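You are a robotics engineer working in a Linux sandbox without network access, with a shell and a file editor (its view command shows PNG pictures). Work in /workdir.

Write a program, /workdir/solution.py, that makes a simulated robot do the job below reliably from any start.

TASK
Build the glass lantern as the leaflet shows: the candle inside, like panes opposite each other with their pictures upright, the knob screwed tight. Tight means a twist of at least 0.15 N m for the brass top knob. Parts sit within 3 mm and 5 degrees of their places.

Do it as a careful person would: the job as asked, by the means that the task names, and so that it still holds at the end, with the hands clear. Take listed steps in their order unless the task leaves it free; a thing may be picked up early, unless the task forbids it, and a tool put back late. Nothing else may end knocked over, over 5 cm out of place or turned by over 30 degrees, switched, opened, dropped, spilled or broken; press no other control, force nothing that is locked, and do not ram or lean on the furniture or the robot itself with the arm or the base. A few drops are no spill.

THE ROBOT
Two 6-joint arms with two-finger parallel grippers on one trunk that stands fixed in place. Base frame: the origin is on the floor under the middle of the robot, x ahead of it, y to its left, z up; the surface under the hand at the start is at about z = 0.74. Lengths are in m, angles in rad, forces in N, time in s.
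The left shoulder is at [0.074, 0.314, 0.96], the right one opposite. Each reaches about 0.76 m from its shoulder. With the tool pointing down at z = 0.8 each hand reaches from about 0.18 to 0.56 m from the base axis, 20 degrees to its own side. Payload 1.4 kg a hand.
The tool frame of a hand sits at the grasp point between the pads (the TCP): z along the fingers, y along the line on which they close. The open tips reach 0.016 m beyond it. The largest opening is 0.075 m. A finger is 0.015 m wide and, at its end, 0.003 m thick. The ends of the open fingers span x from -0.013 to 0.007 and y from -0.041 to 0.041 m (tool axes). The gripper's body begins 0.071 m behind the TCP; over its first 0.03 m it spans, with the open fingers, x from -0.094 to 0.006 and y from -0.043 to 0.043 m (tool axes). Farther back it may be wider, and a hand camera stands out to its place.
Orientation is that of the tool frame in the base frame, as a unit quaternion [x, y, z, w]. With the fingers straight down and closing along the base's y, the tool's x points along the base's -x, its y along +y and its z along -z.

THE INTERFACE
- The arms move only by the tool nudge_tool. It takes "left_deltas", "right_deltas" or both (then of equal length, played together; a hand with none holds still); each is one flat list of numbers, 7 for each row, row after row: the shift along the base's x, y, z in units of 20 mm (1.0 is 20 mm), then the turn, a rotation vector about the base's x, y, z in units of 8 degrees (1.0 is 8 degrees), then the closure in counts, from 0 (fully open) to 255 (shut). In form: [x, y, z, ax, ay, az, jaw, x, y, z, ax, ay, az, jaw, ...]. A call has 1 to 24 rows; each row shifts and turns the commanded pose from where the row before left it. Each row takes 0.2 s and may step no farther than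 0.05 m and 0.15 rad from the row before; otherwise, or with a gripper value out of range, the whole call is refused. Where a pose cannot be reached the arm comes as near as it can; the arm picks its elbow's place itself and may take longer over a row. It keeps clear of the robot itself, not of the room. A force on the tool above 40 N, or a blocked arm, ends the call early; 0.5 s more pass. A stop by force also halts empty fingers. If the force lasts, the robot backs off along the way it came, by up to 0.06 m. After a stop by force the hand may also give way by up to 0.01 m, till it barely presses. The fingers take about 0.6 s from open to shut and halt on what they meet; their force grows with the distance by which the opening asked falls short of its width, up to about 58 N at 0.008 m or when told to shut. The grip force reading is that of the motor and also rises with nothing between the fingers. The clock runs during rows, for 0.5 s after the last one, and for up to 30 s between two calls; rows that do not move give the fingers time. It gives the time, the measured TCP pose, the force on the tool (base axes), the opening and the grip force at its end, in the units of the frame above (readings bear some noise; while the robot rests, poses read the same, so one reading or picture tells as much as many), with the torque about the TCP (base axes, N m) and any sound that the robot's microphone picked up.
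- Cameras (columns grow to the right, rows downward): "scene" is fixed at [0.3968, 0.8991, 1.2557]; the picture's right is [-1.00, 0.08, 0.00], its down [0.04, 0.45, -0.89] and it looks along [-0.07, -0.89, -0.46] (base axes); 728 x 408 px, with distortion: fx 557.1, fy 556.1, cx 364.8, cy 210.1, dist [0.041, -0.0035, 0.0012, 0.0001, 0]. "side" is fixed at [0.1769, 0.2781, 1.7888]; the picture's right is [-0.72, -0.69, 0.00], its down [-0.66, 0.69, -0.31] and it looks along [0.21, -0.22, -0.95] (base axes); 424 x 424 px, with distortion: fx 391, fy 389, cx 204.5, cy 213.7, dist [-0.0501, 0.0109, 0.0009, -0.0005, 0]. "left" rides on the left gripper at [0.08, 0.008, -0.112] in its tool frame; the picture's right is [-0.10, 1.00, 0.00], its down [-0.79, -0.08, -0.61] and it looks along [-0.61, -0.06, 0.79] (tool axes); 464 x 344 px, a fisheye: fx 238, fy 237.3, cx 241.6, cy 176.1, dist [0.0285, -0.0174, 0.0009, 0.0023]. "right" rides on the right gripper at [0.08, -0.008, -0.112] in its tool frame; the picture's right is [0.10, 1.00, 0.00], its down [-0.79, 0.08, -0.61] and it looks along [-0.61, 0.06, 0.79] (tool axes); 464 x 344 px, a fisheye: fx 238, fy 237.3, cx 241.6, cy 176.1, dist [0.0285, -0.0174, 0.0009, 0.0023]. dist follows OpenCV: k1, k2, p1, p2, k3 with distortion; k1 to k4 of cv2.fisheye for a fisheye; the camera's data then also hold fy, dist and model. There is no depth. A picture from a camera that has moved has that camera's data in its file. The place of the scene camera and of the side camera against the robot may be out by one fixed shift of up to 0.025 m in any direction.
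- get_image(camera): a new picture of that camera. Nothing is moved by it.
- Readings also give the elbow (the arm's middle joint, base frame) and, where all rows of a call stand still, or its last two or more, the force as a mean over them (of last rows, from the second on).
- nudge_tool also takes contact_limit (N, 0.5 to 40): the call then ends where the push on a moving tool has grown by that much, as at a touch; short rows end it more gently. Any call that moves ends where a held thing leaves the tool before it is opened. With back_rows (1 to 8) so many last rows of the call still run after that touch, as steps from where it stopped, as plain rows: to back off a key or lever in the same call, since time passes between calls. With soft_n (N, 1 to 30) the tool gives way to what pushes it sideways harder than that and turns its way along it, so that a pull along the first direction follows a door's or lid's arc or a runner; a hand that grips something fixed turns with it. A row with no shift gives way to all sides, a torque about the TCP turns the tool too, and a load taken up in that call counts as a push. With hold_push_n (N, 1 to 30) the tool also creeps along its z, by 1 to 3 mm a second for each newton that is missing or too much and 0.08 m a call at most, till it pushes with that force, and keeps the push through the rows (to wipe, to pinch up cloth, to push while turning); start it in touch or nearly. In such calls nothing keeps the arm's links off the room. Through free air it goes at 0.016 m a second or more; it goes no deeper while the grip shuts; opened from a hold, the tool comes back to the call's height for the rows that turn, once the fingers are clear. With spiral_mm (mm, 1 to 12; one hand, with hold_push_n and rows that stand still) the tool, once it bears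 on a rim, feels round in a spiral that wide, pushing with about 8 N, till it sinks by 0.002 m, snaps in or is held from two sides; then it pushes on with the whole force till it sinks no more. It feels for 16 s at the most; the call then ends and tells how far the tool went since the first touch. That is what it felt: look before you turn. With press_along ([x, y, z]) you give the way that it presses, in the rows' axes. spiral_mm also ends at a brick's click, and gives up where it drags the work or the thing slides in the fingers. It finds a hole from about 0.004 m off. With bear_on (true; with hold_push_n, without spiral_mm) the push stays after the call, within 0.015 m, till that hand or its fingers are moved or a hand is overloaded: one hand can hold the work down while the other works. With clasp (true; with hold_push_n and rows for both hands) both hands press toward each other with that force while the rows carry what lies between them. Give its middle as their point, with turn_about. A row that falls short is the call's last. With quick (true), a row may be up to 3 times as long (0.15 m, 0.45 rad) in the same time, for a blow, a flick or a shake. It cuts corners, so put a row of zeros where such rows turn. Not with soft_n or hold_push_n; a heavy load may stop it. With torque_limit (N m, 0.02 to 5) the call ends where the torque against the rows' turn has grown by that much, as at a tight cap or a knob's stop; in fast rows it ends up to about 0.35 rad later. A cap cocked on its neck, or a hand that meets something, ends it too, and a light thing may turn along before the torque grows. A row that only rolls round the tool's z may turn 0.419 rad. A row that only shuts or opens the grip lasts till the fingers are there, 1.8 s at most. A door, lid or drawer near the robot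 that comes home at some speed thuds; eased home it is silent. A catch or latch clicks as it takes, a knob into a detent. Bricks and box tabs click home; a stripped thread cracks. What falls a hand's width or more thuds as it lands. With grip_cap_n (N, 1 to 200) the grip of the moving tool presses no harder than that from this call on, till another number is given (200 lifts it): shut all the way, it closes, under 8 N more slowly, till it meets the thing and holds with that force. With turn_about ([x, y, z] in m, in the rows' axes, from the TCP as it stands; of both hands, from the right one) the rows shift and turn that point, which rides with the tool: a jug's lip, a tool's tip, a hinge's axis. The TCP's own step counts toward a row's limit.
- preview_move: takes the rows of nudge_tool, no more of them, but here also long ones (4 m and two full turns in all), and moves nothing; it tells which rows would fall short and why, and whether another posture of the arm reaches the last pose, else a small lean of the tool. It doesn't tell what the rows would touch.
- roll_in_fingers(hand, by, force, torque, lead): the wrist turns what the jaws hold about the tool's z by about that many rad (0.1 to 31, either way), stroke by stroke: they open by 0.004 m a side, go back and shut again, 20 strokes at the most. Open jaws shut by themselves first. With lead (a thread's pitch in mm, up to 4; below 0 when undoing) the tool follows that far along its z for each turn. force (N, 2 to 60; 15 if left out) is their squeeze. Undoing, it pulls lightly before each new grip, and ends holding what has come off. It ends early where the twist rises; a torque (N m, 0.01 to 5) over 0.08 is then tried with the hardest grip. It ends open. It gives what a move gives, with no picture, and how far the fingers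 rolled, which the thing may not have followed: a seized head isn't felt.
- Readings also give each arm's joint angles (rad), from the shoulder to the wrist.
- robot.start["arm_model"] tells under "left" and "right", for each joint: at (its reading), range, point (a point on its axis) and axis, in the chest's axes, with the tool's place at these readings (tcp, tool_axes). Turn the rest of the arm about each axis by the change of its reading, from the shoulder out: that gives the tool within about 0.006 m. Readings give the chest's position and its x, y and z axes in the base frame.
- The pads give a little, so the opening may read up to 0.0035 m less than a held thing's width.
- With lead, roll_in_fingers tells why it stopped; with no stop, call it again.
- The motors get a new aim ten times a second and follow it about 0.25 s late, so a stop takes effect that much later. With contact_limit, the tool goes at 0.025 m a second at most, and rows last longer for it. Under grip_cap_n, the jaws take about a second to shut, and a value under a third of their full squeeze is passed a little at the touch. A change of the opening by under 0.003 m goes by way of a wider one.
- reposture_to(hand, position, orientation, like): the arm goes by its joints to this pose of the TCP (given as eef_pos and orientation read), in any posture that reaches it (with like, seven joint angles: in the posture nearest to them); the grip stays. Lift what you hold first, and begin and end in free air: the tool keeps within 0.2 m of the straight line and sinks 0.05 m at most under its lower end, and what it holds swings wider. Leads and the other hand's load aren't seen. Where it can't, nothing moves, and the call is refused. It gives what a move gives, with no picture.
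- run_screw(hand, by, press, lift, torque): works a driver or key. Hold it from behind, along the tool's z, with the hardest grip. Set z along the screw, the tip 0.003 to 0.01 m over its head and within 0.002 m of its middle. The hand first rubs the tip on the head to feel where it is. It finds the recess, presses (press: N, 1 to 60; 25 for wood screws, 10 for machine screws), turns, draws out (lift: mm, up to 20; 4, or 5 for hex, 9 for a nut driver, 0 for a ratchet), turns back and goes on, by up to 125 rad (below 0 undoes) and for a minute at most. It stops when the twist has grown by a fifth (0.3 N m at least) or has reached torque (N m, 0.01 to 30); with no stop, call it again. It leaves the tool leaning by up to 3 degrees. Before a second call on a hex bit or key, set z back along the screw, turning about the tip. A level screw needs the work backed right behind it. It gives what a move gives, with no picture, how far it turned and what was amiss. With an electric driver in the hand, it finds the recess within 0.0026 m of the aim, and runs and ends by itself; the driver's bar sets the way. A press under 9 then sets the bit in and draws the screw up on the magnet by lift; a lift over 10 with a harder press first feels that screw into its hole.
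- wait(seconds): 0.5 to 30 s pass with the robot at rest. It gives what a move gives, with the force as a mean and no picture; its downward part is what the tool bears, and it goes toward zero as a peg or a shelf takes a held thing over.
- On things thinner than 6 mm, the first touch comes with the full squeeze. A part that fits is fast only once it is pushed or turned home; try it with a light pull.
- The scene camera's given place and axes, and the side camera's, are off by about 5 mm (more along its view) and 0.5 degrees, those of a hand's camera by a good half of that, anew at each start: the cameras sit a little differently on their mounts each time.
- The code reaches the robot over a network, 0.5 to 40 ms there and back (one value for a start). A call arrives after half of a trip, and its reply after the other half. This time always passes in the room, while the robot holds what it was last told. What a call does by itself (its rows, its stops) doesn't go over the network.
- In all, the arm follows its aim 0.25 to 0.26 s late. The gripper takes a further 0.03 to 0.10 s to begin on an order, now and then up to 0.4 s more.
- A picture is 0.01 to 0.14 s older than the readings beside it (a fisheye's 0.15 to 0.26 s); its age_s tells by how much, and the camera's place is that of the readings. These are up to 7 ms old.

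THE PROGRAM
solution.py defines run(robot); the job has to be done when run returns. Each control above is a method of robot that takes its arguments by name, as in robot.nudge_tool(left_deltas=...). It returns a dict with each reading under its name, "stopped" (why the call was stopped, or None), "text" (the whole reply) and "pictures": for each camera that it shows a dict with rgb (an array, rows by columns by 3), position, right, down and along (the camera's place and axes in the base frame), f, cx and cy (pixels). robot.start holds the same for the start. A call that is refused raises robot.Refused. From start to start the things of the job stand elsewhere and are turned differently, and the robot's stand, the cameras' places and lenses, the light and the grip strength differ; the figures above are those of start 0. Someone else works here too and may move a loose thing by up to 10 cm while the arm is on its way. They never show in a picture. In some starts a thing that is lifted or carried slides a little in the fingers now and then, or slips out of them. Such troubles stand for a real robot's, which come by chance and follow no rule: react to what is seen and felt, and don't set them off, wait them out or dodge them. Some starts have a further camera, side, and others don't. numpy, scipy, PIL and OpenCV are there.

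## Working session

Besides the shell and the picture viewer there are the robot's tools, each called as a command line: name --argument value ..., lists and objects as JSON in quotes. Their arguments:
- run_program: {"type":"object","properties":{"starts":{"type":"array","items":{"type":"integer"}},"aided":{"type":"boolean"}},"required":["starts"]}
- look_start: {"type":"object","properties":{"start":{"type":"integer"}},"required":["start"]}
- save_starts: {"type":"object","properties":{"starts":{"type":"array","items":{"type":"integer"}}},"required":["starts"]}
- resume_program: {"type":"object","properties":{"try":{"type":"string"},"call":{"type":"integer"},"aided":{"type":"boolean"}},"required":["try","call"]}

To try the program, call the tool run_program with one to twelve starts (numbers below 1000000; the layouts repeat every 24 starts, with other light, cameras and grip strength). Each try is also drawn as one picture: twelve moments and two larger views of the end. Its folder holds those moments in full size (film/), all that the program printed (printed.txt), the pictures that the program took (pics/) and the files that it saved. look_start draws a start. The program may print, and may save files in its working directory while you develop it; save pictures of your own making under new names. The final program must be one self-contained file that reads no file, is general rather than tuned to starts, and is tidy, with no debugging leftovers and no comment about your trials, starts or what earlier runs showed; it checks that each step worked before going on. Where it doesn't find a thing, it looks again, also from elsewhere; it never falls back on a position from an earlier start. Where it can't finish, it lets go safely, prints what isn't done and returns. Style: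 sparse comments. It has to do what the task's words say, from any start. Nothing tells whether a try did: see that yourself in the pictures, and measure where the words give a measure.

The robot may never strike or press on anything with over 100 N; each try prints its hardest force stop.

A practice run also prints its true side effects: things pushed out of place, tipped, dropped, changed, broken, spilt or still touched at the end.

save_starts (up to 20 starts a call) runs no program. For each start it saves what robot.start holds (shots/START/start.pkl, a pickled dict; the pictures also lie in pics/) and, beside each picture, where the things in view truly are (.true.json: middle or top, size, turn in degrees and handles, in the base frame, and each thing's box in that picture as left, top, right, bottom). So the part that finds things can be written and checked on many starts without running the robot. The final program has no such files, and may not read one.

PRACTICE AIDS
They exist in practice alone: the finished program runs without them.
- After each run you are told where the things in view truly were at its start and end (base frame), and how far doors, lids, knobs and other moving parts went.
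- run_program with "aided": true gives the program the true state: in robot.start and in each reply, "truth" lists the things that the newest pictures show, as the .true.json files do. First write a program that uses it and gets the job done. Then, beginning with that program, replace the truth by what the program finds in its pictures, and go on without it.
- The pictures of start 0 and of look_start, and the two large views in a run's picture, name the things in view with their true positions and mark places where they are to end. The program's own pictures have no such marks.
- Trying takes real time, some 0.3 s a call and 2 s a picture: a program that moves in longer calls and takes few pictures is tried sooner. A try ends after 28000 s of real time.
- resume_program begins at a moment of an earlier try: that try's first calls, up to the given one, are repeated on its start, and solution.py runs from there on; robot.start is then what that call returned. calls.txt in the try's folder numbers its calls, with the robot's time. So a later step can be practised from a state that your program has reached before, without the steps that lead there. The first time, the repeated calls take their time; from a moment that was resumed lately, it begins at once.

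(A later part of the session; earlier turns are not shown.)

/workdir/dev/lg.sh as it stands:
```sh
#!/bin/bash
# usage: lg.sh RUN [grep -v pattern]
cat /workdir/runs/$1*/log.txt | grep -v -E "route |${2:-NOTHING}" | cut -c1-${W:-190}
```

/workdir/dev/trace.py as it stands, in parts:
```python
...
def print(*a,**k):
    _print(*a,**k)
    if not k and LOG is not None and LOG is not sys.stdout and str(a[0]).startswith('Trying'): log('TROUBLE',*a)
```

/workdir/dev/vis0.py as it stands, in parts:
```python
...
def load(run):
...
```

```bash
cd /workdir; cat dev/trace.py dev/tr.py dev/ed.py dev/fake.py
```

```text
# ================= dev only
import pickle,sys,os,time,glob,traceback,json
np.set_printoptions(precision=1,suppress=True,linewidth=220)
SHAPES={'plinth':PLINTH,'roof':ROOF,'post':POST,'rack':RACK,'board':BOARD,'pane0':PANES[0],'pane1':PANES[1],'cup':CUP,'candle':CANDLE,'cowl':COWL,'knob':KNOB}
TRUE={'lantern plinth':'plinth','lantern roof':'roof','pane board':'rack','roof board':'board','grooved post':'post','starfish pane':'pane','sand dollar pane':'pane','brass candle cup':'cup','stub candle':'candle','copper cowl':'cowl','brass top knob':'knob'}
CLASSES={c.__name__:c for c in(Thing,Arm,Calibration,View,Builder,Shape,Solid)}
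def shape_name(s): return next((k for k,v in SHAPES.items() if v is s),None)
def _plan(*a): return Plan(*a)
def _new(n): return object.__new__(CLASSES[n])
class Pk(pickle.Pickler):
    def persistent_id(s,o):
        if isinstance(o,Rec): return 'robot'
        if isinstance(o,Shape) and shape_name(o): return 'S'+shape_name(o)
        if o is _new: return 'new'
        if o is _plan: return 'plan'
    def reducer_override(s,o):
        if type(o).__name__=='Plan': return _plan,tuple(o)
        if type(o).__name__ in CLASSES:
            d=o.__dict__
            if isinstance(o,View): d={k:v for k,v in d.items() if k in('arm','q','opening','call')}
            return _new,(type(o).__name__,),d
        return NotImplemented
def restore(f,robot):
    u=pickle.Unpickler(open(f,'rb'));u.persistent_load=lambda i:robot if i=='robot' else _new if i=='new' else _plan if i=='plan' else SHAPES[i[1:]];return u.load()
class Rec:
    def __init__(s,robot): s._r=robot;s.start=robot.start;s.Refused=robot.Refused;s.n=0;s.last=robot.start;s.truth=[];s.moves=[]
    def __getattr__(s,n):
        f=getattr(s._r,n)
        def g(**k):
            r=f(**k);s.n+=1
            if n=='get_image': s.truth=r.get('truth') or []
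            else:
                s.last=r;s.moves.append((s.n,n,k,{a:b for a,b in r.items() if a not in('pictures','truth')}))
                if r.get('stopped') or n!='nudge_tool' or any(w in r['text'] for w in('reach','sound','heard','click','thud')): log('  !!',n,r.get('stopped'),'|',' '.join(l for l in r['text'].split('\n') if not l.startswith(('left_','right_','chest','clock')))[:420])
            return r
        return g
R=None;LOG=None;VIEWS=[];DRAWN=[]
def log(*a): print('%d'%R.n,*a,file=LOG,flush=True)
def err(t):
    c=[x for x in R.truth if TRUE.get(x['name'])==t.name]
    if not c: return ''
    m=apply(t.pose,np.array([0,0,{'plinth':.013,'roof':.029,'candle':.0185}.get(t.name,t.shape.middle[2])]));x=min(c,key=lambda x:norm(m-x['centre']))
    return 'err%s t%.0f/%d'%(nums((m-x['centre'])*1e3),np.degrees(lean(t.pose)),x['tilt'])
def nums(x): return '['+' '.join('%.1f'%v for v in x)+']'
def mm(T): x=untwist(T);return nums(x[:3]*1e3)+nums(np.degrees(x[3:]))
def terr(t):
    c=[x for x in R.truth if TRUE.get(x['name'])==t.name]
    if not c: return None,0
    m=apply(t.pose,np.array([0,0,{'plinth':.013,'roof':.029,'candle':.0185}.get(t.name,t.shape.middle[2])]));x=min(c,key=lambda x:norm(m-x['centre']));return (m-x['centre'])*1e3,x['tilt']
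def rel(t):
    (a,k),(b,_)=terr(t),terr(B.plinth)
    return '' if a is None or b is None else 'rel%s t%d'%(nums((a-b)@(B.plinth.pose@SEAT)[:3,:3]),k)
def wrap(cls,name,after):
    f=getattr(cls,name,None)
    if f is None: return
    def g(s,*a,**k):
        t=time.process_time();r=f(s,*a,**k);after(s,r,time.process_time()-t,*a,**k);return r
    setattr(cls,name,g)
def drawn(v,t,T=None): DRAWN.append((v.call,shape_name(t.shape),inv(v.tool)@(t.pose if T is None else T)))
def w_look(s,v,dt):
    v.call=R.n;VIEWS.append(dict(call=R.n,side=s.side,q=v.q,opening=v.opening,errors=s.errors,mount=s.mount,tint=s.tint,truth=R.truth,held=s.held and s.held.name,grip=s.grip,tool=v.tool,other_hand=[x[1:] for x in v.other_hand],things=[(t.name,shape_name(t.shape),t.pose) for t in B.things+B.boards],pic=dict(f=v.focal[0],fy=v.focal[1],cx=v.centre[0],cy=v.centre[1],dist=v.dist[:-1][::-1])))
wrap(Arm,'look',w_look)
_search=search
def search(*a,**k):
    global LASTFIT
    LASTFIT=_search(*a,**k);return LASTFIT
def w_resight(s,r,dt,t,views,*a,**k): drawn(views[-1],t,LASTFIT.pose);log('  resight',t.name,r,'m%.2f f%.2f n%d'%(LASTFIT.match,LASTFIT.fill,LASTFIT.count),err(t),'%.1fs'%dt)
wrap(Builder,'resight',w_resight)
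def w_held(s,f,dt,arm,v,*a,**k):
    t=arm.held;drawn(v,t);g='m%d n%d g'%(f.match*100,f.count)+mm(inv(arm.grip)@pose(DOWN))
    if SEAT is None: log('  held',t.name,g,'op%.1f'%(arm.opening*1e3),err(t))
    else: log('  work',WORK,'off'+mm(inv(s.target(t,SEAT))@t.pose),rel(t),g)
wrap(Builder,'sight_held',w_held)
_work=Builder.sight_work
def sight_work(s,views,*a,**k):
    global WORK
    try: return _work(s,views,*a,**k)
    finally:
        sights,M,C=s.debug;del s.debug
        for v,sh,links,_ in sights: DRAWN.append((v.call,shape_name(sh),inv(v.tool)@functools.reduce(np.matmul,[l.pose for l in links[2*(v is not views[0]):]])))
        WORK=' | '.join(' '.join('%d'%(m*100) if c>15 else '-' for m,c in zip(*x)) for x in zip(M,C))
        if SEAT is None or s.plinth.lost: log('  work',WORK,err(s.plinth))
Builder.sight_work=sight_work
SEAT=None;_insert=Builder.insert
def insert(s,arm,seat,*a,**k):
    global SEAT
    SEAT=seat;log(' insert',arm.held.name)
    try: r=_insert(s,arm,seat,*a,**k)
    finally: SEAT=None
    log(' inserted',arm.held and mm(inv(s.plinth.pose@seat)@arm.held.pose),'F',arm.force);SEAT=None;return r
Builder.insert=insert
def w_slide(s,r,dt,T,*a,**k):
    if SEAT is not None and s.held is not None and a and a[0]<.0045: log('    slide',mm(inv(B.plinth.pose@SEAT)@s.held.pose),'aim z %.1f'%((inv(B.plinth.pose@SEAT)@T@s.grip)[2,3]*1e3),'F',s.force)
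wrap(Arm,'slide',w_slide)
_pick=Builder.pick
def pick(s,t,p): log(' pick',t.name,'%s cost %.2f pitch %.0f lean %s'%(p.arm.name,p.cost,np.degrees(np.arctan2(-p.grasp[0,2],-p.grasp[2,2])),p.lean));return _pick(s,t,p)
Builder.pick=pick
def w_misfit(s,r,dt,t,seat,views):
    for v in views: drawn(v,t,LASTF.pose)
    log('  misfit',t.name,'m%.2f n%d'%(LASTF.match,LASTF.count),mm(inv(s.target(t,seat))@LASTF.pose),'true',truerel(t,seat))
wrap(Builder,'misfit',w_misfit)
wrap(Builder,'caught',lambda s,r,dt,a:log('  caught',r))
def w_Fit(s,*a,**k):
    global LASTF
    LASTF=s
wrap(Fit,'__init__',w_Fit)
wrap(Builder,'locate',lambda s,r,dt,t,v:log('  locate',t.name,r,len(v),err(t),'%.1fs'%dt))
wrap(Builder,'set_down',lambda s,r,dt,a,g:log('  set down at',nums(g[:3,3]*1e3)))
def truerel(t,seat):
    c=[x for x in R.truth if TRUE.get(x['name'])==t.name];p=[x for x in R.truth if x['name']=='lantern plinth']
    if not c or not p: return ''
    m=apply(seat,np.array([0,0,{'roof':.029,'candle':.0185}.get(t.name,t.shape.middle[2])-.013]));m=B.plinth.pose[:3,:3]@m+p[0]['centre'];x=min(c,key=lambda x:norm(m-x['centre']));return nums((x['centre']-m)*1e3)+' t%d'%x['tilt']
def w_follow(s,r,dt,path,loaded=False,**k):
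    if 'torque_limit' in k or k.get('rest')==3: log('    turn',r,len(path),'T %.2f'%s.torque[2])
wrap(Arm,'follow',w_follow)
_follow=Arm.follow
def follow(s,path,loaded=False,**k):
    q0,d0=s.q,s.drag;r=_follow(s,path,loaded,**k);FOLLOW.append((R.n,s.side,loaded,len(path),q0,d0,s.goal,s.aim,s.drag,s.q,s.force,bool(s.held)));return r
FOLLOW=[];Arm.follow=follow
wrap(Builder,'route',lambda s,r,dt,*a:(len(r)>1 or dt>1) and log('  route',len(r),'%.1fs'%dt))
wrap(Builder,'sites',lambda s,r,dt,*a,**k:log(' sites',len(r),[('%.2f %.2f %.3f'%x[:3],[t.name for t in x[3]],mm(x[-1])) for x in r[:1]],'%.1fs'%dt))
def patch(B):
    import copy
    B.left.other,B.right.other=B.right,B.left
    for t in B.things+B.boards+B.fixtures: t.__dict__.setdefault('play',np.eye(4));t.__dict__.setdefault('lost',False)
    for a in B.arms:
        a.__dict__.setdefault('sag',a.__dict__.get('bias'));a.__dict__.setdefault('drag',np.zeros(6));a.__dict__.setdefault('goal',a.q);a.__dict__.setdefault('swept',True);a.__dict__.setdefault('plan',None)
        if not hasattr(a,'lens'): a.lens=pickle.load(open('/workdir/runs/006_start32/log.pkl','rb'))[0][2]['pictures'][a.name]
def run(robot):
    global R,LOG,B
    cv2.setNumThreads(1);R=Rec(robot);LOG=open('log.txt','w');cfg=json.load(open('/workdir/dev/cfg.json'));first=0
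    key=lambda r:np.r_[r['left_joint angles'],r['right_joint angles']]
    if robot.start['clock']>0:
        I=[pickle.load(open(f,'rb')) for f in glob.glob('/workdir/dev/states/*.idx')];i=min(I,key=lambda i:norm(i['key']-key(robot.start))+abs(i['clock']-robot.start['clock'])*1e-4)
        B=restore(i['file'],R);patch(B);R.n=i['call'];first=i['step'];log('RESUMED',i['file'],norm(i['key']-key(robot.start)))
    else: B=Builder(R)
    k=-1
    def attempt(s,step):
        nonlocal k
        k=s.surveyed+s.placed+sum(t.done for t in s.things)
        if k>=cfg['until']: raise StopIteration
        t0=time.process_time();_attempt(s,step);k=s.surveyed+s.placed+sum(t.done for t in s.things)-1;f=os.path.abspath('state%d.pkl'%(k+1))
        Pk(open(f,'wb')).dump(B);call=R.moves[-1][0]
        pickle.dump(dict(file=f,key=key(R.last),clock=R.last['clock'],call=call,step=k+1),open('/workdir/dev/states/%s_%d.idx'%(os.path.basename(os.getcwd()),k+1),'wb'))
        log('STEP',k,'done; resume at call',call,'clock %.0f cpu %.0f'%(R.last['clock'],time.process_time()-t0))
        if k==0: log(*[t.name+' '+err(t)+' LOST'*t.lost+';' for t in B.things if t.name not in('post','pane')])
    _attempt=Builder.attempt;Builder.attempt=attempt
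    try:
        if robot.start['clock']>0 and not hasattr(B,'placed'):
            B.surveyed,B.placed=True,first>1;B.sides=B.choose_sides()
            for t in B.things: t.done=t.seat is not None;t.arm=None
        r=B.build();B.withdraw();print('FAILED %d %s'%(k,r) if r else 'ended');log('END',r)
    except Exception as e:
        log(traceback.format_exc()[-900:]);print('FAILED',k,repr(e));Pk(open('statefail.pkl','wb')).dump(B)
    finally: pickle.dump((VIEWS,DRAWN,R.moves),open('trace.pkl','wb'));pickle.dump(FOLLOW,open('follow.pkl','wb'))
_print=print
def print(*a,**k):
    _print(*a,**k)
    if not k and LOG is not None and LOG is not sys.stdout and str(a[0]).startswith('Trying'): log('TROUBLE',*a)
# python dev/tr.py RUN out cols zoom box call...   overlays of fits on a run's pictures
import sys,types
exec(open('/workdir/dev/lib.py').read())
SH={'plinth':PLINTH,'roof':ROOF,'post':POST,'rack':RACK,'board':BOARD,'pane0':PANES[0],'pane1':PANES[1],'cup':CUP,'candle':CANDLE,'cowl':COWL,'knob':KNOB}
class Trace:
    def __init__(s,run):
        s.dir=glob.glob(f'/workdir/runs/{run}*')[0];V,s.drawn,s.moves=pickle.load(open(s.dir+'/trace.pkl','rb'));s.V={v['call']:v for v in V}
        F=[f for f in sorted(glob.glob(s.dir+'/pics/*.png')) if not f.split('/')[-1].startswith('000_')];s.files=dict(zip(sorted(s.V),F[-len(V):]))
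    def view(s,c):
        d=s.V[c];a=object.__new__(Arm);a.side=d['side'];a.set_errors(d['errors']);a.mount,a.tint,a.q,a.opening=d['mount'],d['tint'],d['q'],d['opening'];a.grip=d['grip'];a.other=types.SimpleNamespace(tool=lambda:d['other_hand'][2][0] if 'other_hand' in d else shift(9,9,9),opening=norm((d['other_hand'][0][0]-d['other_hand'][1][0])[:3,3]) if 'other_hand' in d else 0)
        v=View(dict(d['pic'],rgb=cv2.imread(s.files[c])[...,::-1].copy()),a);v.things=[Thing(n,SH[k],T) for n,k,T in d['things']];v.truth=d['truth'];v.held=d['held'];v.call=c
        v.fits=[(SH[k],v.tool@T) for cc,k,T in s.drawn if cc==c];return v
if sys.argv[0].endswith('tr.py'):
    t=Trace(sys.argv[1]);z=float(sys.argv[4]);box=int(sys.argv[5]);ims=[];C=[(0,255,0),(255,0,255),(255,255,0),(0,0,255)]
    for c in sys.argv[6:]:
        v=t.view(int(c.rstrip('rc')));ims.append(draw(v,[] if c[-1]=='r' else [(sh,T,C[i%4],[x for x in v.things if norm(x.middle-apply(T,sh.middle))>.012 and x.name!='board']) for i,(sh,T) in enumerate(v.fits)],z,box))
    mont(ims,int(sys.argv[3]),'/workdir/v/'+sys.argv[2]+'.png',1,sys.argv[6:])
def sub(p,*pairs):
    p='/workdir/'+p;s=open(p).read()
    for a,b in pairs:
        assert s.count(a)==1,(p,a,s.count(a));s=s.replace(a,b)
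    open(p,'w').write(s)
def between(p,a,b,new):
    p='/workdir/'+p;s=open(p).read();i=s.index(a);j=s.index(b,i+1) if b else len(s);open(p,'w').write(s[:i]+new+s[j:])
# offline planning check from saved survey states: python dev/fake.py RUN_DIR...
import sys,pickle,os,numpy as np
os.makedirs('/tmp/fake',exist_ok=True);os.chdir('/tmp/fake')
exec(open('/workdir/solution.py').read())
def surveyed(d):
    global R,LOG,B
    LOG=open('/dev/null','w')
    if d.isdigit():
        f=f'/workdir/dev/sv_{d}';os.makedirs(f,exist_ok=True)
        if not os.path.exists(f+'/state1.pkl'):
            L=pickle.load(open(glob.glob(f'/workdir/runs/00[67]_start{d}/log.pkl')[0],'rb'));P=[];last=None
            for n,k,r in L:
                if n=='get_image': P.append((last,r))
                else: last=r
            class F:
                start=L[0][2];Refused=Exception
                def get_image(s,camera): l,r=P.pop(0);B.left.read(l);B.right.read(l);return r
            R=Rec(F());B=Builder(R);B.travel=lambda *a:None;B.inspect=lambda t:True;B.survey();del B.travel,B.inspect;Pk(open(f+'/state1.pkl','wb')).dump(B)
        d=f
    R=Rec(type('F',(),dict(start={},Refused=KeyError))());B=restore(d+'/state1.pkl',R);patch(B)
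    for a in B.arms: a.q=a.aim=a.solve(spot(a,*PARKED))
    return B
def dry(B):
    o=[]
    def pick(t,p): o.append('%s:%s%.0f%s/%.1f'%(t.name[:4],p.arm.name[0],np.degrees(np.arctan2(-p.grasp[0,2],-p.grasp[2,2]))+.01,'' if not p.lean else 'L%d'%p.lean,p.cost));B.cur=t;return True
    def sd(arm,g): B.cur.pose=g;o.append('->%.2f,%.2f'%tuple(g[:2,3]))
    def fit(t,seat):
        try: p=B.bring(t,seat)
        except Trouble as e: o.append('!!'+str(e));p=None
        t.seat=seat;t.pose=B.plinth.pose@seat;t.done=True
        if t is B.knob and p:
            ok=[leeway(p.arm.solve(p.end@pose(rz(a))@p.grasp))>.06 for a in np.arange(-30,31)*.1];o.append('span%.1f'%(.1*sum(len(list(itertools.takewhile(bool,x))) for x in(ok[30:],ok[29::-1]))))
    B.pick,B.set_down,B.look_at,B.fit_in=pick,sd,lambda *a:[],fit
    B.surveyed,B.placed=True,False
    for t in B.things: t.done=False
    for k,(n,step) in enumerate(B.agenda()):
        try: step()
        except Trouble as e: o.append('!!'+str(e));break
    return o
if 'fake' in sys.argv[0]:
  for d in sys.argv[1:]:
    B=surveyed(d);t0=time.time();o=dry(B);print(d[-2:],*o,'%.0fs'%(time.time()-t0))
```

```bash
cd /workdir; W=170 dev/lg.sh 031_start55 | awk '$1>=385' | head -70; tail -15 runs/031_start55/log.txt
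```

```text
386   work 97 94 77 66 74 | 77 76 84 66 63 off[0.3 0.6 113.9][0.0 -0.2 0.2] rel[0.5 -0.7 0.9] t0 m86 n118 g[-3.7 0.1 102.7][-0.3 -29.4 -0.1]
388     slide [-0.9 -1.4 -0.0][0.3 -0.2 0.1] aim z -5.0 F [ 1.  -0.8  2.6]
390   work 90 89 79 81 - | 75 67 90 67 67 off[-0.3 0.3 0.2][0.1 -0.0 0.5] rel[0.2 -0.3 0.3] t0 m0 n0 g[-3.7 0.1 102.7][-0.3 -29.4 -0.1]
390  inserted [-0.5 0.0 0.2][0.1 -0.0 0.0] F [ 1.  -0.8  2.6]
394   work 96 88 78 60 63 | 75 57 88 67 67 err[2.3 0.5 0.0] t0/0
394   misfit pane m0.59 n29 [-0.0 0.1 0.3][0.2 0.0 -0.0] true [0.1 0.7 -0.1] t0
394 STEP 9 done; resume at call 392 clock 574 cpu 3
394  pick pane left cost 1.42 pitch -40 lean 0
398   resight pane True m0.71 f0.79 n116 err[-3.2 7.8 -0.2] t5/4 0.1s
398  pick pane left cost 1.41 pitch -40 lean 0
400   resight pane True m0.76 f0.72 n126 err[-2.0 3.3 -0.1] t5/4 0.1s
408  insert pane
415   work - 51 - - 75 | 77 34 77 72 63 off[3.5 2.9 145.5][0.1 0.6 0.4] rel[-0.8 -0.4 1.5] t0 m96 n89 g[1.2 0.3 98.2][-0.0 -40.0 0.0]
425   work - 53 - - 89 | 76 16 78 73 64 off[-2.0 -0.8 136.9][0.2 -0.0 -0.2] rel[-0.6 0.7 1.1] t0 m94 n89 g[1.8 0.7 97.9][-0.2 -39.9 0.1]
428   work - 49 - - 90 | 78 21 78 72 65 off[-1.4 -0.6 135.0][0.2 -0.1 -0.2] rel[-0.2 1.0 1.2] t0 m94 n89 g[2.4 0.6 97.5][-0.1 -39.8 0.1]
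432   work - 50 - - 87 | 75 21 73 72 64 off[0.2 1.1 137.3][-0.3 0.0 0.0] rel[-0.4 2.1 1.5] t0 m92 n89 g[2.4 -0.2 97.6][0.1 -39.8 -0.0]
433     slide [1.1 -1.3 123.9][-0.4 0.0 -0.0] aim z 124.0 F [ 0.4 -0.1 -0.2]
435   work - 47 - - 90 | 76 16 87 70 64 off[0.4 -0.3 123.9][-0.5 -0.1 -0.3] rel[-1.4 1.5 1.0] t0 m89 n89 g[2.4 -0.2 97.6][0.1 -39.8 -0.0]
436     slide [-0.6 -0.3 113.7][-0.3 0.2 0.1] aim z 113.0 F [-0.2 -0.1 -0.8]
438   work - 45 - - 78 | 76 15 87 72 69 off[0.8 -0.6 113.8][-0.3 0.1 0.7] rel[-1.2 1.0 0.9] t0 m93 n81 g[3.6 -0.6 97.3][0.1 -39.6 0.0]
440     slide [1.1 0.5 1.2][0.1 -0.1 -0.2] aim z -5.0 F [-0.6 -1.3  3.7]
442   work 39 47 87 79 - | 91 39 - 79 79 off[0.0 1.0 10.1][0.2 1.1 -0.2] rel[0.5 0.9 10.3] t0 m78 n28 g[1.4 -0.7 88.1][0.1 -41.1 0.0]
444     slide [-0.4 1.5 139.2][-0.0 1.3 -0.3] aim z 139.0 F [-0.5  2.2 -2.2]
446 TROUBLE Trying again: the post has moved.
448   !! nudge_tool None | left joints allow a turn about the tool's z of: [2.269, -2.094] heard: thud
455   resight post False m0.10 f0.04 n448 err[100.3 -2.0 1.1] t0/0 0.1s
455   locate post True 3 err[1.8 25.9 -10.6] t91/90 0.7s
455 hing):
                                     ~~~~~~~~~~~~^^^^^^^
  File "solution.py", line 1136, in inspect
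    return self.resight(thing, self.look_at(self.nearest_arm(thing), thing, 0.13 + 0.5 * norm(np.ptp(thing.shape.hull, axis=0)), 2))
           ~~~~~~~~~~~~^^^^^^^^^^^^^^^^^^^^^^^^^^^^^^^^^^^^^^^^^^^^^^^^^^^^^^^^^^^^^^^^^^^^^^^^^^^^^^^^^^^^^^^^^^^^^^^^^^^^^^^^^^^^^
  File "solution.py", line 1878, in g
    t=time.process_time();r=f(s,*a,**k);after(s,r,time.process_time()-t,*a,**k);return r
                                        ~~~~~^^^^^^^^^^^^^^^^^^^^^^^^^^^^^^^^^^
  File "solution.py", line 1888, in w_resight
    def w_resight(s,r,dt,t,views,*a,**k): drawn(views[-1],t,LASTFIT.pose);log('  resight',t.name,r,'m%.2f f%.2f n%d'%(LASTFIT.match,LASTFIT.fill,LASTFIT.count),err(t),'%.
                                                ~~~~~^^^^
IndexError: list index out of range
455   resight post False m0.10 f0.04 n448 err[100.3 -2.0 1.1] t0/0 0.1s
455   locate post True 3 err[1.8 25.9 -10.6] t91/90 0.7s
455 hing):
                                     ~~~~~~~~~~~~^^^^^^^
  File "solution.py", line 1136, in inspect
    return self.resight(thing, self.look_at(self.nearest_arm(thing), thing, 0.13 + 0.5 * norm(np.ptp(thing.shape.hull, axis=0)), 2))
           ~~~~~~~~~~~~^^^^^^^^^^^^^^^^^^^^^^^^^^^^^^^^^^^^^^^^^^^^^^^^^^^^^^^^^^^^^^^^^^^^^^^^^^^^^^^^^^^^^^^^^^^^^^^^^^^^^^^^^^^^^
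  File "solution.py", line 1878, in g
    t=time.process_time();r=f(s,*a,**k);after(s,r,time.process_time()-t,*a,**k);return r
                                        ~~~~~^^^^^^^^^^^^^^^^^^^^^^^^^^^^^^^^^^
  File "solution.py", line 1888, in w_resight
    def w_resight(s,r,dt,t,views,*a,**k): drawn(views[-1],t,LASTFIT.pose);log('  resight',t.name,r,'m%.2f f%.2f n%d'%(LASTFIT.match,LASTFIT.fill,LASTFIT.count),err(t),'%.1fs'%dt)
                                                ~~~~~^^^^
IndexError: list index out of range
```

```bash
cd /workdir; export OMP_NUM_THREADS=1; python dev/tr.py 031_start55 a 4 1 0 434r 435r 437r 438r 441r 442r 445r 446r 2>&1 | tail -3; cat runs/031_start55/calls.txt | sed -n 430,450p | cut -c1-150
```

```text
430 634.0 s nudge_tool
431 634.1 s get_image
432 634.1 s get_image
433 636.6 s nudge_tool
434 636.6 s get_image
435 636.6 s get_image
436 638.7 s nudge_tool
437 638.7 s get_image
438 638.7 s get_image
439 644.3 s nudge_tool
440 646.2 s nudge_tool
441 646.2 s get_image
442 646.2 s get_image
443 652.1 s nudge_tool
444 654.9 s nudge_tool
445 654.9 s get_image
446 654.9 s get_image
447 661.8 s nudge_tool
448 666.1 s nudge_tool
449 671.5 s nudge_tool
450 673.2 s nudge_tool
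```

View /workdir/v/a.png

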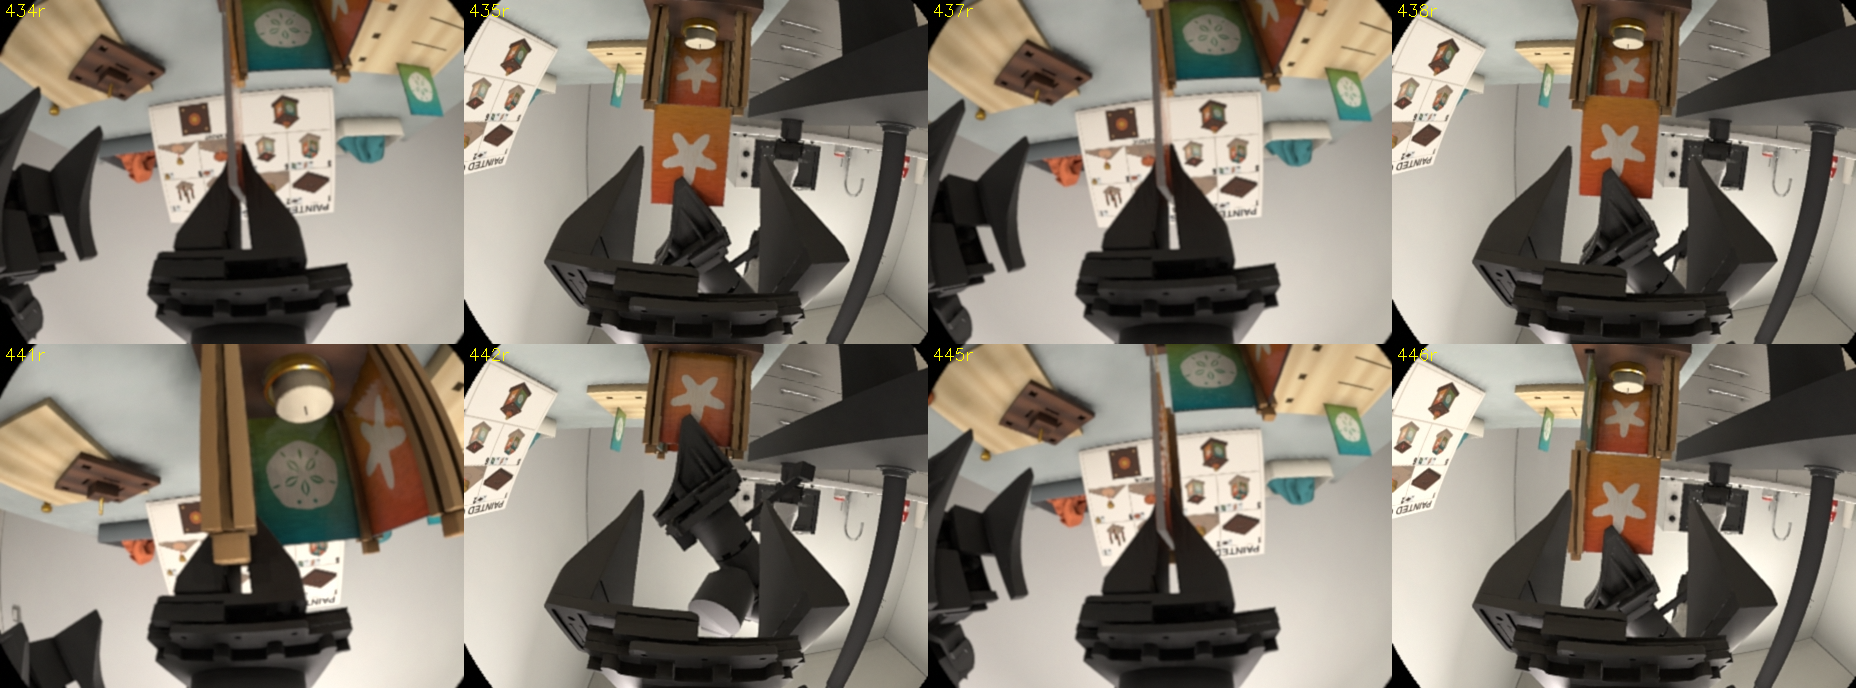

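```bash
cd /workdir; W=175 dev/lg.sh 031_start52 | awk '$1>=461 && $1<=580' | cut -c1-175 | head -90
```

```text
463   work 93 87 74 35 74 | 90 55 72 71 83 err[0.5 0.4 -0.5] t0/0
463   misfit pane m0.58 n26 [-0.0 -0.1 -0.6][-0.6 -0.1 0.1] true [-1.9 0.3 -0.2] t0
463 STEP 11 done; resume at call 461 clock 698 cpu 5
463  pick roof right cost 1.05 pitch -20 lean 0
466   resight roof True m0.91 f0.84 n393 err[0.7 -1.3 -0.3] t7/7 0.1s
468   resight roof True m0.90 f0.84 n345 err[1.0 -1.1 0.2] t7/7 0.1s
475  insert roof
480   work - - 31 37 - | 79 74 44 51 78 off[-2.0 -0.4 20.6][0.4 -0.4 -0.3] rel[-1.3 0.4 -1.4] t0 m78 n237 g[-3.6 -0.1 33.3][-0.0 -18.8 0.2]
483   work - - 29 29 - | 77 75 42 45 77 off[4.3 0.0 16.4][-0.1 0.0 -0.2] rel[3.1 1.5 -1.6] t0 m64 n172 g[-8.4 -0.5 33.0][0.1 -18.6 0.3]
489   work - - 40 22 - | 76 74 42 47 79 off[-2.4 2.3 16.8][0.1 -0.2 -0.5] rel[-0.1 2.5 -1.4] t0 m60 n173 g[-6.1 -0.8 32.8][0.2 -18.3 0.2]
492   work - - 30 25 - | 79 74 41 42 76 off[1.5 -0.9 15.7][-0.1 -0.1 0.7] rel[1.4 1.5 -1.3] t1 m57 n172 g[-6.1 -1.6 32.6][0.3 -18.3 0.3]
495   work - - 38 31 - | 79 75 42 53 78 off[0.7 1.3 16.2][-0.3 0.3 -1.2] rel[0.6 3.7 -0.9] t1 m61 n172 g[-6.1 -1.6 32.9][0.7 -18.4 0.2]
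496     slide [-1.9 0.1 9.3][-0.2 -0.1 0.1] aim z 4.0 F [-0.4 -0.6 -1.9]
498   work - - 37 26 - | 80 75 35 - 74 off[2.5 0.8 10.1][0.4 -0.3 0.3] rel[1.0 2.8 -1.0] t0 m63 n172 g[-6.6 -1.7 32.1][0.2 -18.1 0.2]
499     slide [-2.2 0.9 10.6][-0.3 -0.9 -0.1] aim z -5.0 F [1.1 0.6 4.2]
501   work - - 39 29 - | 78 73 46 - 78 off[1.3 0.8 10.5][-0.2 -0.7 -0.2] rel[0.9 3.4 -1.6] t0 m60 n172 g[-6.6 -1.7 32.1][0.2 -18.1 0.2]
502     slide [-2.8 1.2 18.1][0.3 0.4 -0.1] aim z 19.0 F [-0.6 -1.4 -1.4]
504   work - - 40 27 - | 80 74 44 56 78 off[-0.8 0.3 17.9][0.0 0.3 -0.2] rel[-0.7 2.7 -1.2] t1 m63 n171 g[-6.1 -1.8 32.2][0.4 -18.0 0.2]
507   work - - 32 20 - | 78 73 43 52 78 off[-2.3 -0.7 16.9][-0.1 -0.1 0.0] rel[-1.1 1.8 -0.2] t1 m60 n171 g[-4.4 -2.2 32.1][0.4 -18.2 0.3]
511   work - - 32 30 - | 79 74 42 48 78 off[1.8 -0.8 16.2][-0.4 0.1 -0.1] rel[2.4 3.6 -1.8] t1 m62 n172 g[-7.3 -2.2 32.2][0.5 -18.4 0.5]
514   work - - 33 21 - | 80 75 41 56 77 off[-1.5 1.3 14.3][0.3 0.1 -0.0] rel[0.5 2.2 -0.8] t1 m62 n171 g[-5.5 -2.6 32.2][0.5 -18.6 0.5]
517   work - - 33 27 - | 78 76 42 49 78 off[1.9 1.2 17.4][-0.3 0.1 -0.3] rel[2.4 4.6 -1.6] t1 m59 n172 g[-7.1 -1.9 32.5][0.6 -18.5 0.6]
518     slide [-1.0 0.5 9.6][-0.2 -0.6 0.0] aim z 4.0 F [2.3 1.1 0.2]
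520   work - - 36 34 - | 79 75 41 - 75 off[4.5 0.5 10.2][0.2 -0.6 -0.1] rel[3.2 3.4 -1.8] t0 m58 n172 g[-8.8 -2.0 31.9][0.3 -18.4 0.6]
521     slide [-0.5 -0.2 10.9][-0.0 -1.4 -0.1] aim z -5.0 F [0.5 1.9 4. ]
523   work - - 38 25 - | 78 76 40 - 77 off[2.3 0.6 11.3][-0.2 -1.1 -0.4] rel[1.9 4.2 -0.8] t0 m57 n172 g[-7.4 -2.0 32.2][0.6 -18.4 0.5]
524     slide [-3.0 0.0 18.9][-0.1 0.1 -0.3] aim z 19.0 F [-0.1 -1.3 -2. ]
526   work - - 41 36 - | 78 76 43 53 79 off[8.9 2.5 15.9][-0.2 -1.0 -1.8] rel[9.6 6.5 -3.2] t1 m53 n183 g[-13.7 -1.3 35.9][0.7 -17.1 1.3]
533   work 82 - 27 33 - | 68 87 37 33 80 off[-11.1 -3.8 17.2][-0.0 1.3 1.7] rel[2.6 2.6 -1.1] t2 m82 n171 g[-6.1 -1.1 31.0][0.1 -19.0 1.2]
539   work - - 46 22 - | 75 88 40 54 78 off[-7.6 -3.6 16.0][-0.1 0.4 0.2] rel[-4.7 2.0 -0.1] t1 m57 n169 g[-1.1 -1.1 31.5][0.5 -19.0 1.2]
543   work - - 49 29 - | 75 86 42 52 77 off[-0.6 0.2 16.1][-0.1 0.0 -0.9] rel[-3.6 2.5 -0.9] t0 m61 n168 g[-1.2 -1.4 31.4][0.6 -18.8 0.9]
544     slide [-2.7 1.2 10.4][-0.3 -0.6 0.8] aim z 4.0 F [1.3 2.  2.6]
546   work - - 50 30 - | 78 84 40 36 77 off[-0.0 1.7 10.7][-0.4 -0.8 -0.0] rel[-3.9 2.0 -1.4] t0 m56 n166 g[-0.4 -1.9 31.2][0.7 -18.7 0.7]
547     slide [-2.8 1.0 19.7][-0.2 -0.5 1.2] aim z 19.0 F [-0.2 -0.1 -1.4]
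549   work - - 41 24 - | 79 83 47 43 78 off[-0.1 1.8 19.5][-0.1 -0.5 0.4] rel[-3.6 1.7 -0.5] t0 m69 n230 g[-0.2 -1.6 31.4][0.5 -18.8 0.4]
552   work - - 38 28 - | 77 87 47 46 77 off[0.9 0.7 15.7][-0.3 0.2 -0.4] rel[-3.0 2.6 -0.3] t1 m62 n165 g[0.2 -1.8 31.8][0.8 -18.9 0.3]
553     slide [-0.4 -1.9 10.4][-0.4 -0.4 1.0] aim z 4.0 F [0.6 0.7 2. ]
555   work - - 49 31 - | 79 86 44 51 77 off[3.6 0.8 10.6][-0.1 -0.5 0.2] rel[-2.3 2.9 -0.3] t0 m72 n169 g[-1.6 -2.0 31.5][0.5 -18.8 0.1]
556     slide [-1.0 0.4 18.3][0.2 -0.2 1.4] aim z 19.0 F [-1.5 -1.1 -2.4]
558   work - - 37 33 - | 78 87 47 41 78 off[0.2 0.8 18.1][0.2 -0.1 0.5] rel[-3.4 1.6 -0.9] t1 m64 n179 g[0.4 -1.9 31.8][0.5 -18.9 0.2]
561   work - - 40 30 - | 76 84 49 44 78 off[-0.4 0.9 14.9][-0.2 1.5 0.2] rel[-0.8 2.9 -1.1] t1 m76 n171 g[-2.7 -2.7 32.1][0.9 -20.3 0.1]
565   work - - 48 31 - | 74 87 48 43 79 off[1.2 0.9 15.9][0.2 -0.2 0.2] rel[1.4 3.3 -1.2] t1 m63 n179 g[-5.4 -2.9 31.7][0.8 -19.9 -0.1]
569   work - - 53 25 - | 75 86 47 36 80 off[-4.3 -2.2 17.3][-0.1 -0.4 -0.3] rel[-0.6 2.4 0.1] t1 m63 n174 g[-4.2 -2.6 31.7][0.9 -19.7 -0.3]
573   work - - 51 30 - | 77 87 48 40 80 off[-1.8 -0.9 17.0][0.1 -0.3 -0.0] rel[0.1 2.8 -0.1] t1 m66 n177 g[-4.8 -2.3 31.7][0.8 -19.5 -0.3]
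574     slide [-3.3 -1.4 11.0][-0.4 -0.4 0.6] aim z 4.0 F [1.8 2.5 2.8]
577     slide [-3.0 -1.4 16.8][-0.1 0.3 1.0] aim z 19.0 F [-0.7 -1.2 -1.4]
577 TROUBLE Trying again: the post has moved.
```

```bash
cd /workdir; export OMP_NUM_THREADS=1; python dev/tr.py 031_start52 a 2 2 0 479 480 494r 495r 2>&1 | tail -3
```

```text
(no output)
```

View /workdir/v/a.png

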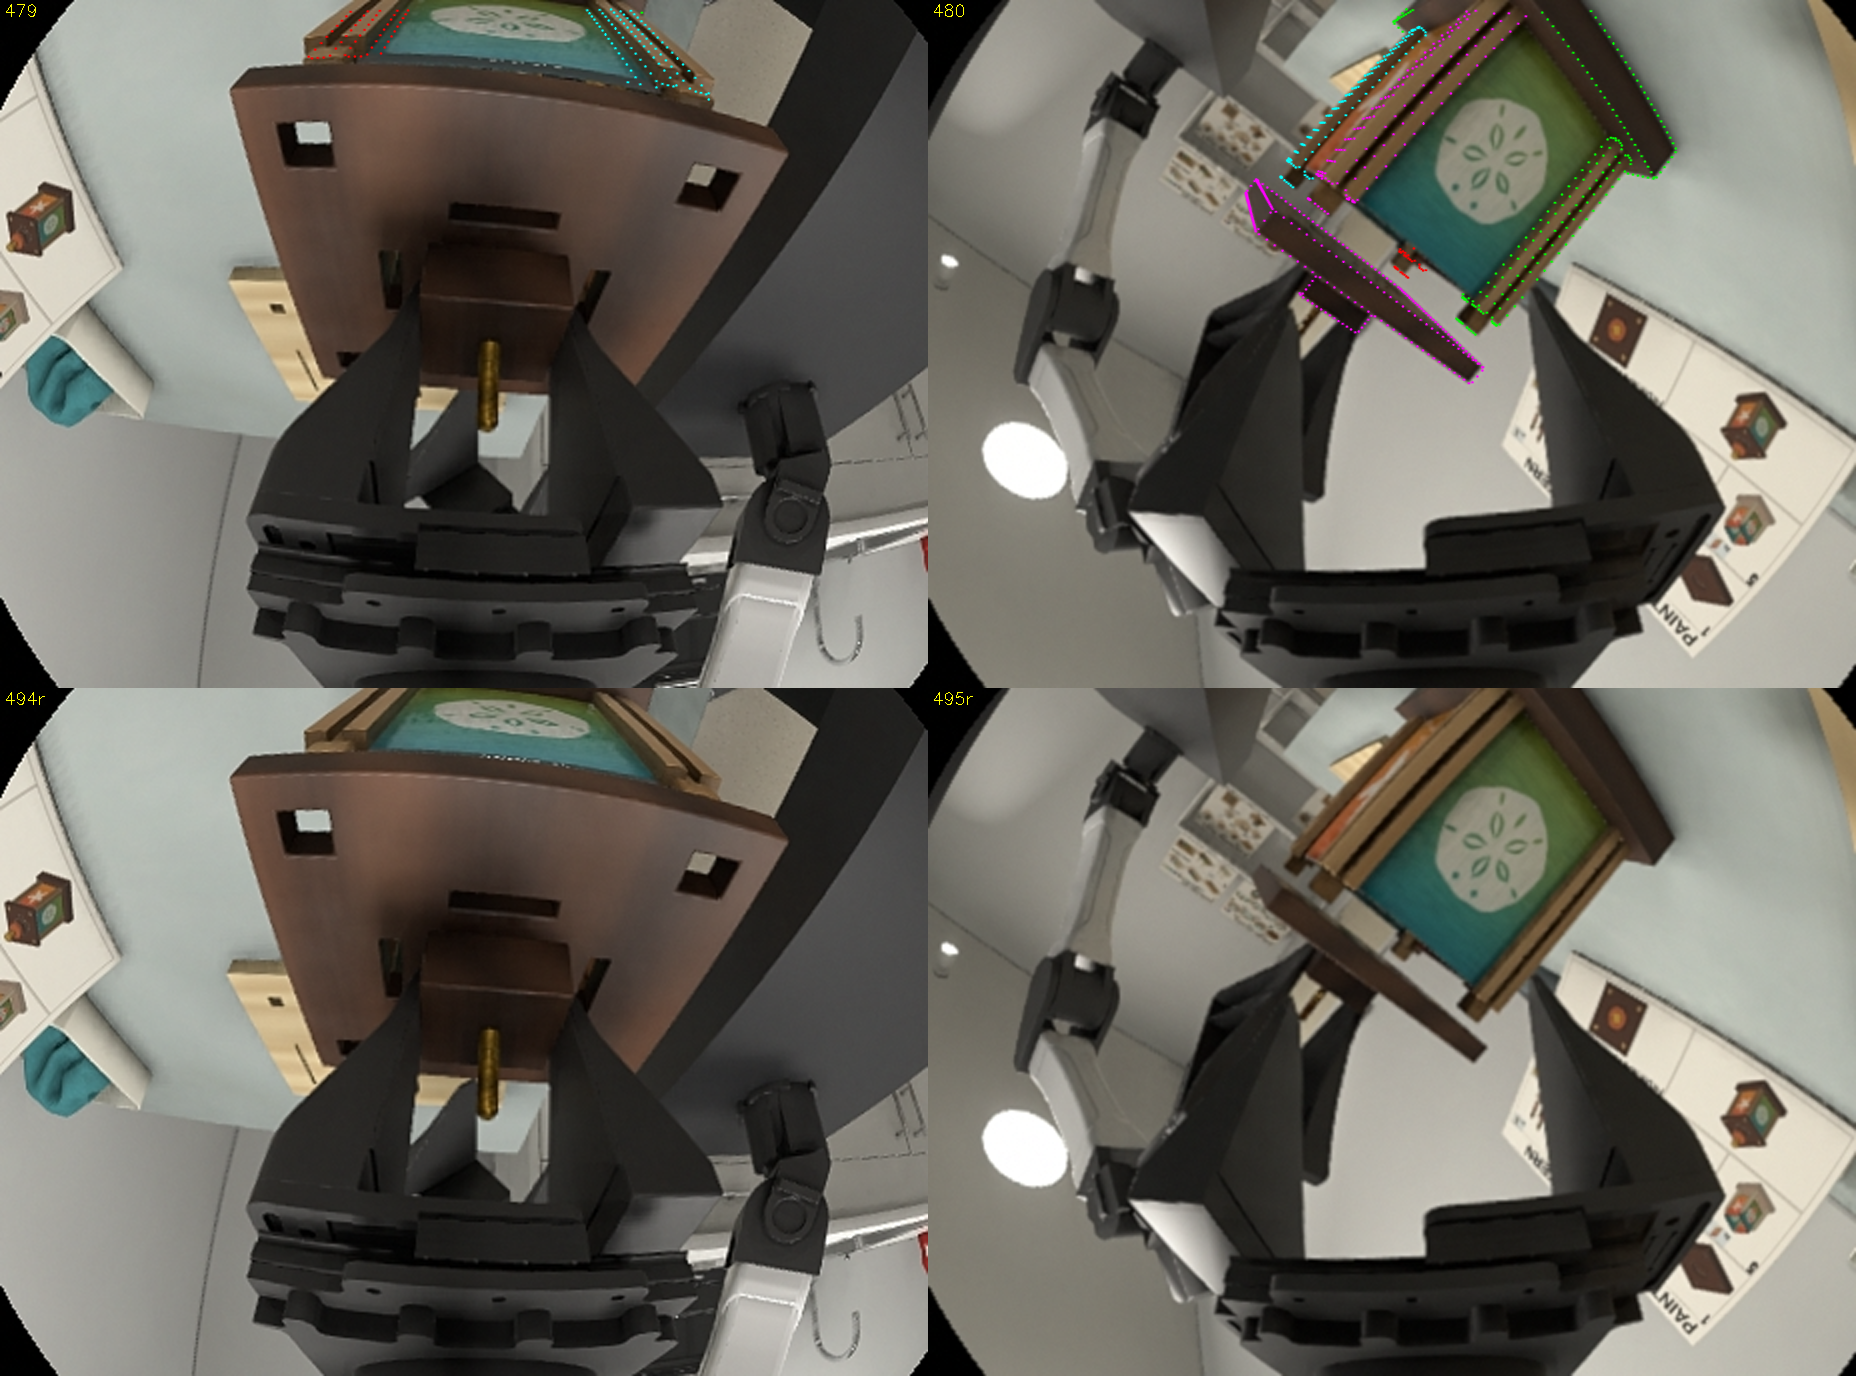

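```bash
cd /workdir; export OMP_NUM_THREADS=1; cat > dev/posts.py <<'EOF'
# python dev/posts.py RUN first last : true offsets of the seated posts/panes/roof against the plinth
import sys,pickle,glob,numpy as np
d=glob.glob(f'/workdir/runs/{sys.argv[1]}*')[0]
V,drawn,moves=pickle.load(open(d+'/trace.pkl','rb'))
a,b=int(sys.argv[2]),int(sys.argv[3]);last=None
if len(sys.argv)>4: print([ {k:v for k,v in x.items() if k!='box'} for x in V[-1]['truth'] if 'post' in x['name']][:1])
for v in V:
    if not a<=v['call']<=b: continue
    p=[x for x in v['truth'] if x['name']=='lantern plinth']
    if not p: continue
    P=[t for t in v['things'] if t[0]=='plinth'][0][2];R=P[:3,:3];o=[]
    for x in v['truth']:
        r=(np.array(x['centre'])-p[0]['centre'])@R*1e3
        if abs(r[:2]).max()<75 and x['name']=='grooved post' and r[2]<90:
            k=int((np.arctan2(r[1],r[0])%(2*np.pi))//(np.pi/2));o.append('%d[%.1f %.1f %.1f]t%d'%(k,*(r-[50*np.sign(r[0]),50*np.sign(r[1]),73]),x['tilt']))
    s=' '.join(sorted(o))
    if s!=last: print(v['call'],v['held'],s)
    last=s
EOF
python dev/posts.py 031_start52 150 600 x | awk 'NR==1 || NR%3==0' | cut -c1-250 | head -60
```

```text
[{'name': 'grooved post', 'centre': [0.259, 0.184, 0.826], 'size': [0.018, 0.018, 0.142], 'yaw': -90.0, 'tilt': 0, 'foot_top_z': [0.755, 0.897]}]
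185 post 0[-1.4 1.1 16.2]t0
195 None 0[-0.5 1.0 0.3]t0
220 post 0[-1.6 1.8 0.5]t0 1[-5.8 -0.3 16.1]t1
229 post 0[-0.3 1.0 0.2]t0 1[-3.3 0.9 16.9]t1
238 post 0[-1.3 1.6 0.5]t0 1[-2.3 -1.0 -0.9]t0
267 post 0[-0.2 1.1 0.0]t0 1[-1.2 0.1 -0.2]t0 2[0.8 -0.9 15.0]t0
276 post 0[-0.2 1.1 0.1]t0 1[-1.2 -0.1 -0.1]t0 2[0.0 0.9 -0.1]t0
302 post 0[-0.1 0.8 0.2]t0 1[-1.1 -0.4 0.2]t0 2[-1.0 -0.4 -0.2]t0 3[-0.0 0.7 16.9]t1
312 None 0[-0.4 0.8 0.5]t0 1[-1.4 -0.5 0.0]t0 2[-1.2 -0.5 -0.5]t0 3[-0.2 0.8 -0.0]t0
340 pane 0[-0.1 0.9 0.1]t0 1[-1.1 -0.1 0.0]t0 2[-1.1 -0.1 -0.1]t0 3[-0.1 0.9 -0.0]t0
350 pane 0[-0.1 1.2 -0.1]t0 1[-1.1 0.1 -0.1]t0 2[-0.9 1.1 0.1]t0 3[0.1 1.2 0.1]t0
377 pane 0[0.1 0.6 0.2]t0 1[-0.9 -0.2 0.2]t0 2[-1.1 -0.2 -0.2]t0 3[-0.1 0.6 -0.2]t0
387 pane 0[0.1 0.9 0.0]t0 1[-1.9 0.2 -0.1]t1 2[-1.2 0.2 -0.0]t0 3[-0.2 0.9 0.1]t0
412 pane 0[-0.0 1.0 0.0]t0 1[-1.0 -0.1 0.0]t0 2[-0.9 -0.1 -0.0]t0 3[0.1 1.0 -0.0]t0
422 pane 0[0.3 1.8 -0.1]t1 1[-6.7 -0.0 1.3]t6 2[-5.8 -0.0 1.1]t5 3[0.2 0.8 -0.2]t0
448 pane 0[0.8 0.2 -0.0]t0 1[-6.1 -0.7 2.1]t6 2[-5.2 -0.7 1.1]t6 3[0.8 0.2 -1.1]t0
458 pane 0[0.6 0.7 -0.2]t0 1[-6.4 0.2 1.3]t6 2[-6.9 0.2 1.2]t6 3[0.1 0.7 -0.3]t0
482 roof 0[0.7 0.7 -0.2]t0 1[-6.3 -0.3 1.8]t6 2[-6.3 -0.3 1.3]t6 3[0.7 0.7 -0.7]t0
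494 roof 0[0.7 0.6 -0.2]t0 1[-6.3 -1.0 2.2]t6 2[-5.8 -1.0 1.3]t6 3[1.2 0.6 -1.1]t0
503 roof 0[1.7 -0.0 -0.5]t0 1[-5.2 -0.8 2.8]t6 2[-5.5 -0.8 1.6]t6 3[1.5 -0.0 -1.7]t0
513 roof 0[1.0 0.2 -0.1]t0 1[-6.0 -0.6 2.2]t6 2[-6.2 -0.6 1.2]t6 3[0.8 0.2 -1.1]t0
522 roof 0[1.4 0.0 -0.3]t0 1[-6.6 -0.5 2.4]t7 2[-6.1 -0.5 1.4]t6 3[0.9 0.0 -1.3]t0
538 roof 0[0.6 1.4 -0.7]t0 1[-6.4 -0.7 2.0]t6 2[-5.3 -0.7 1.8]t6 3[1.6 1.4 -0.9]t0
548 roof 0[1.4 0.3 -0.5]t0 1[-5.5 -0.7 2.6]t6 2[-5.5 -0.7 1.7]t6 3[1.5 0.3 -1.5]t0
557 roof 0[1.4 0.1 -0.3]t0 1[-5.6 -0.7 2.5]t6 2[-5.8 -0.7 1.4]t6 3[1.1 0.1 -1.4]t0
568 roof 0[1.3 0.1 -0.2]t0 1[-5.7 -1.0 2.7]t6 2[-5.6 -1.0 1.3]t6 3[1.3 0.1 -1.6]t0
582 None 0[1.7 -0.1 -0.4]t0 1[-5.2 0.1 2.9]t6 2[-5.5 -0.9 1.5]t6 3[1.5 -0.1 -1.8]t0
```

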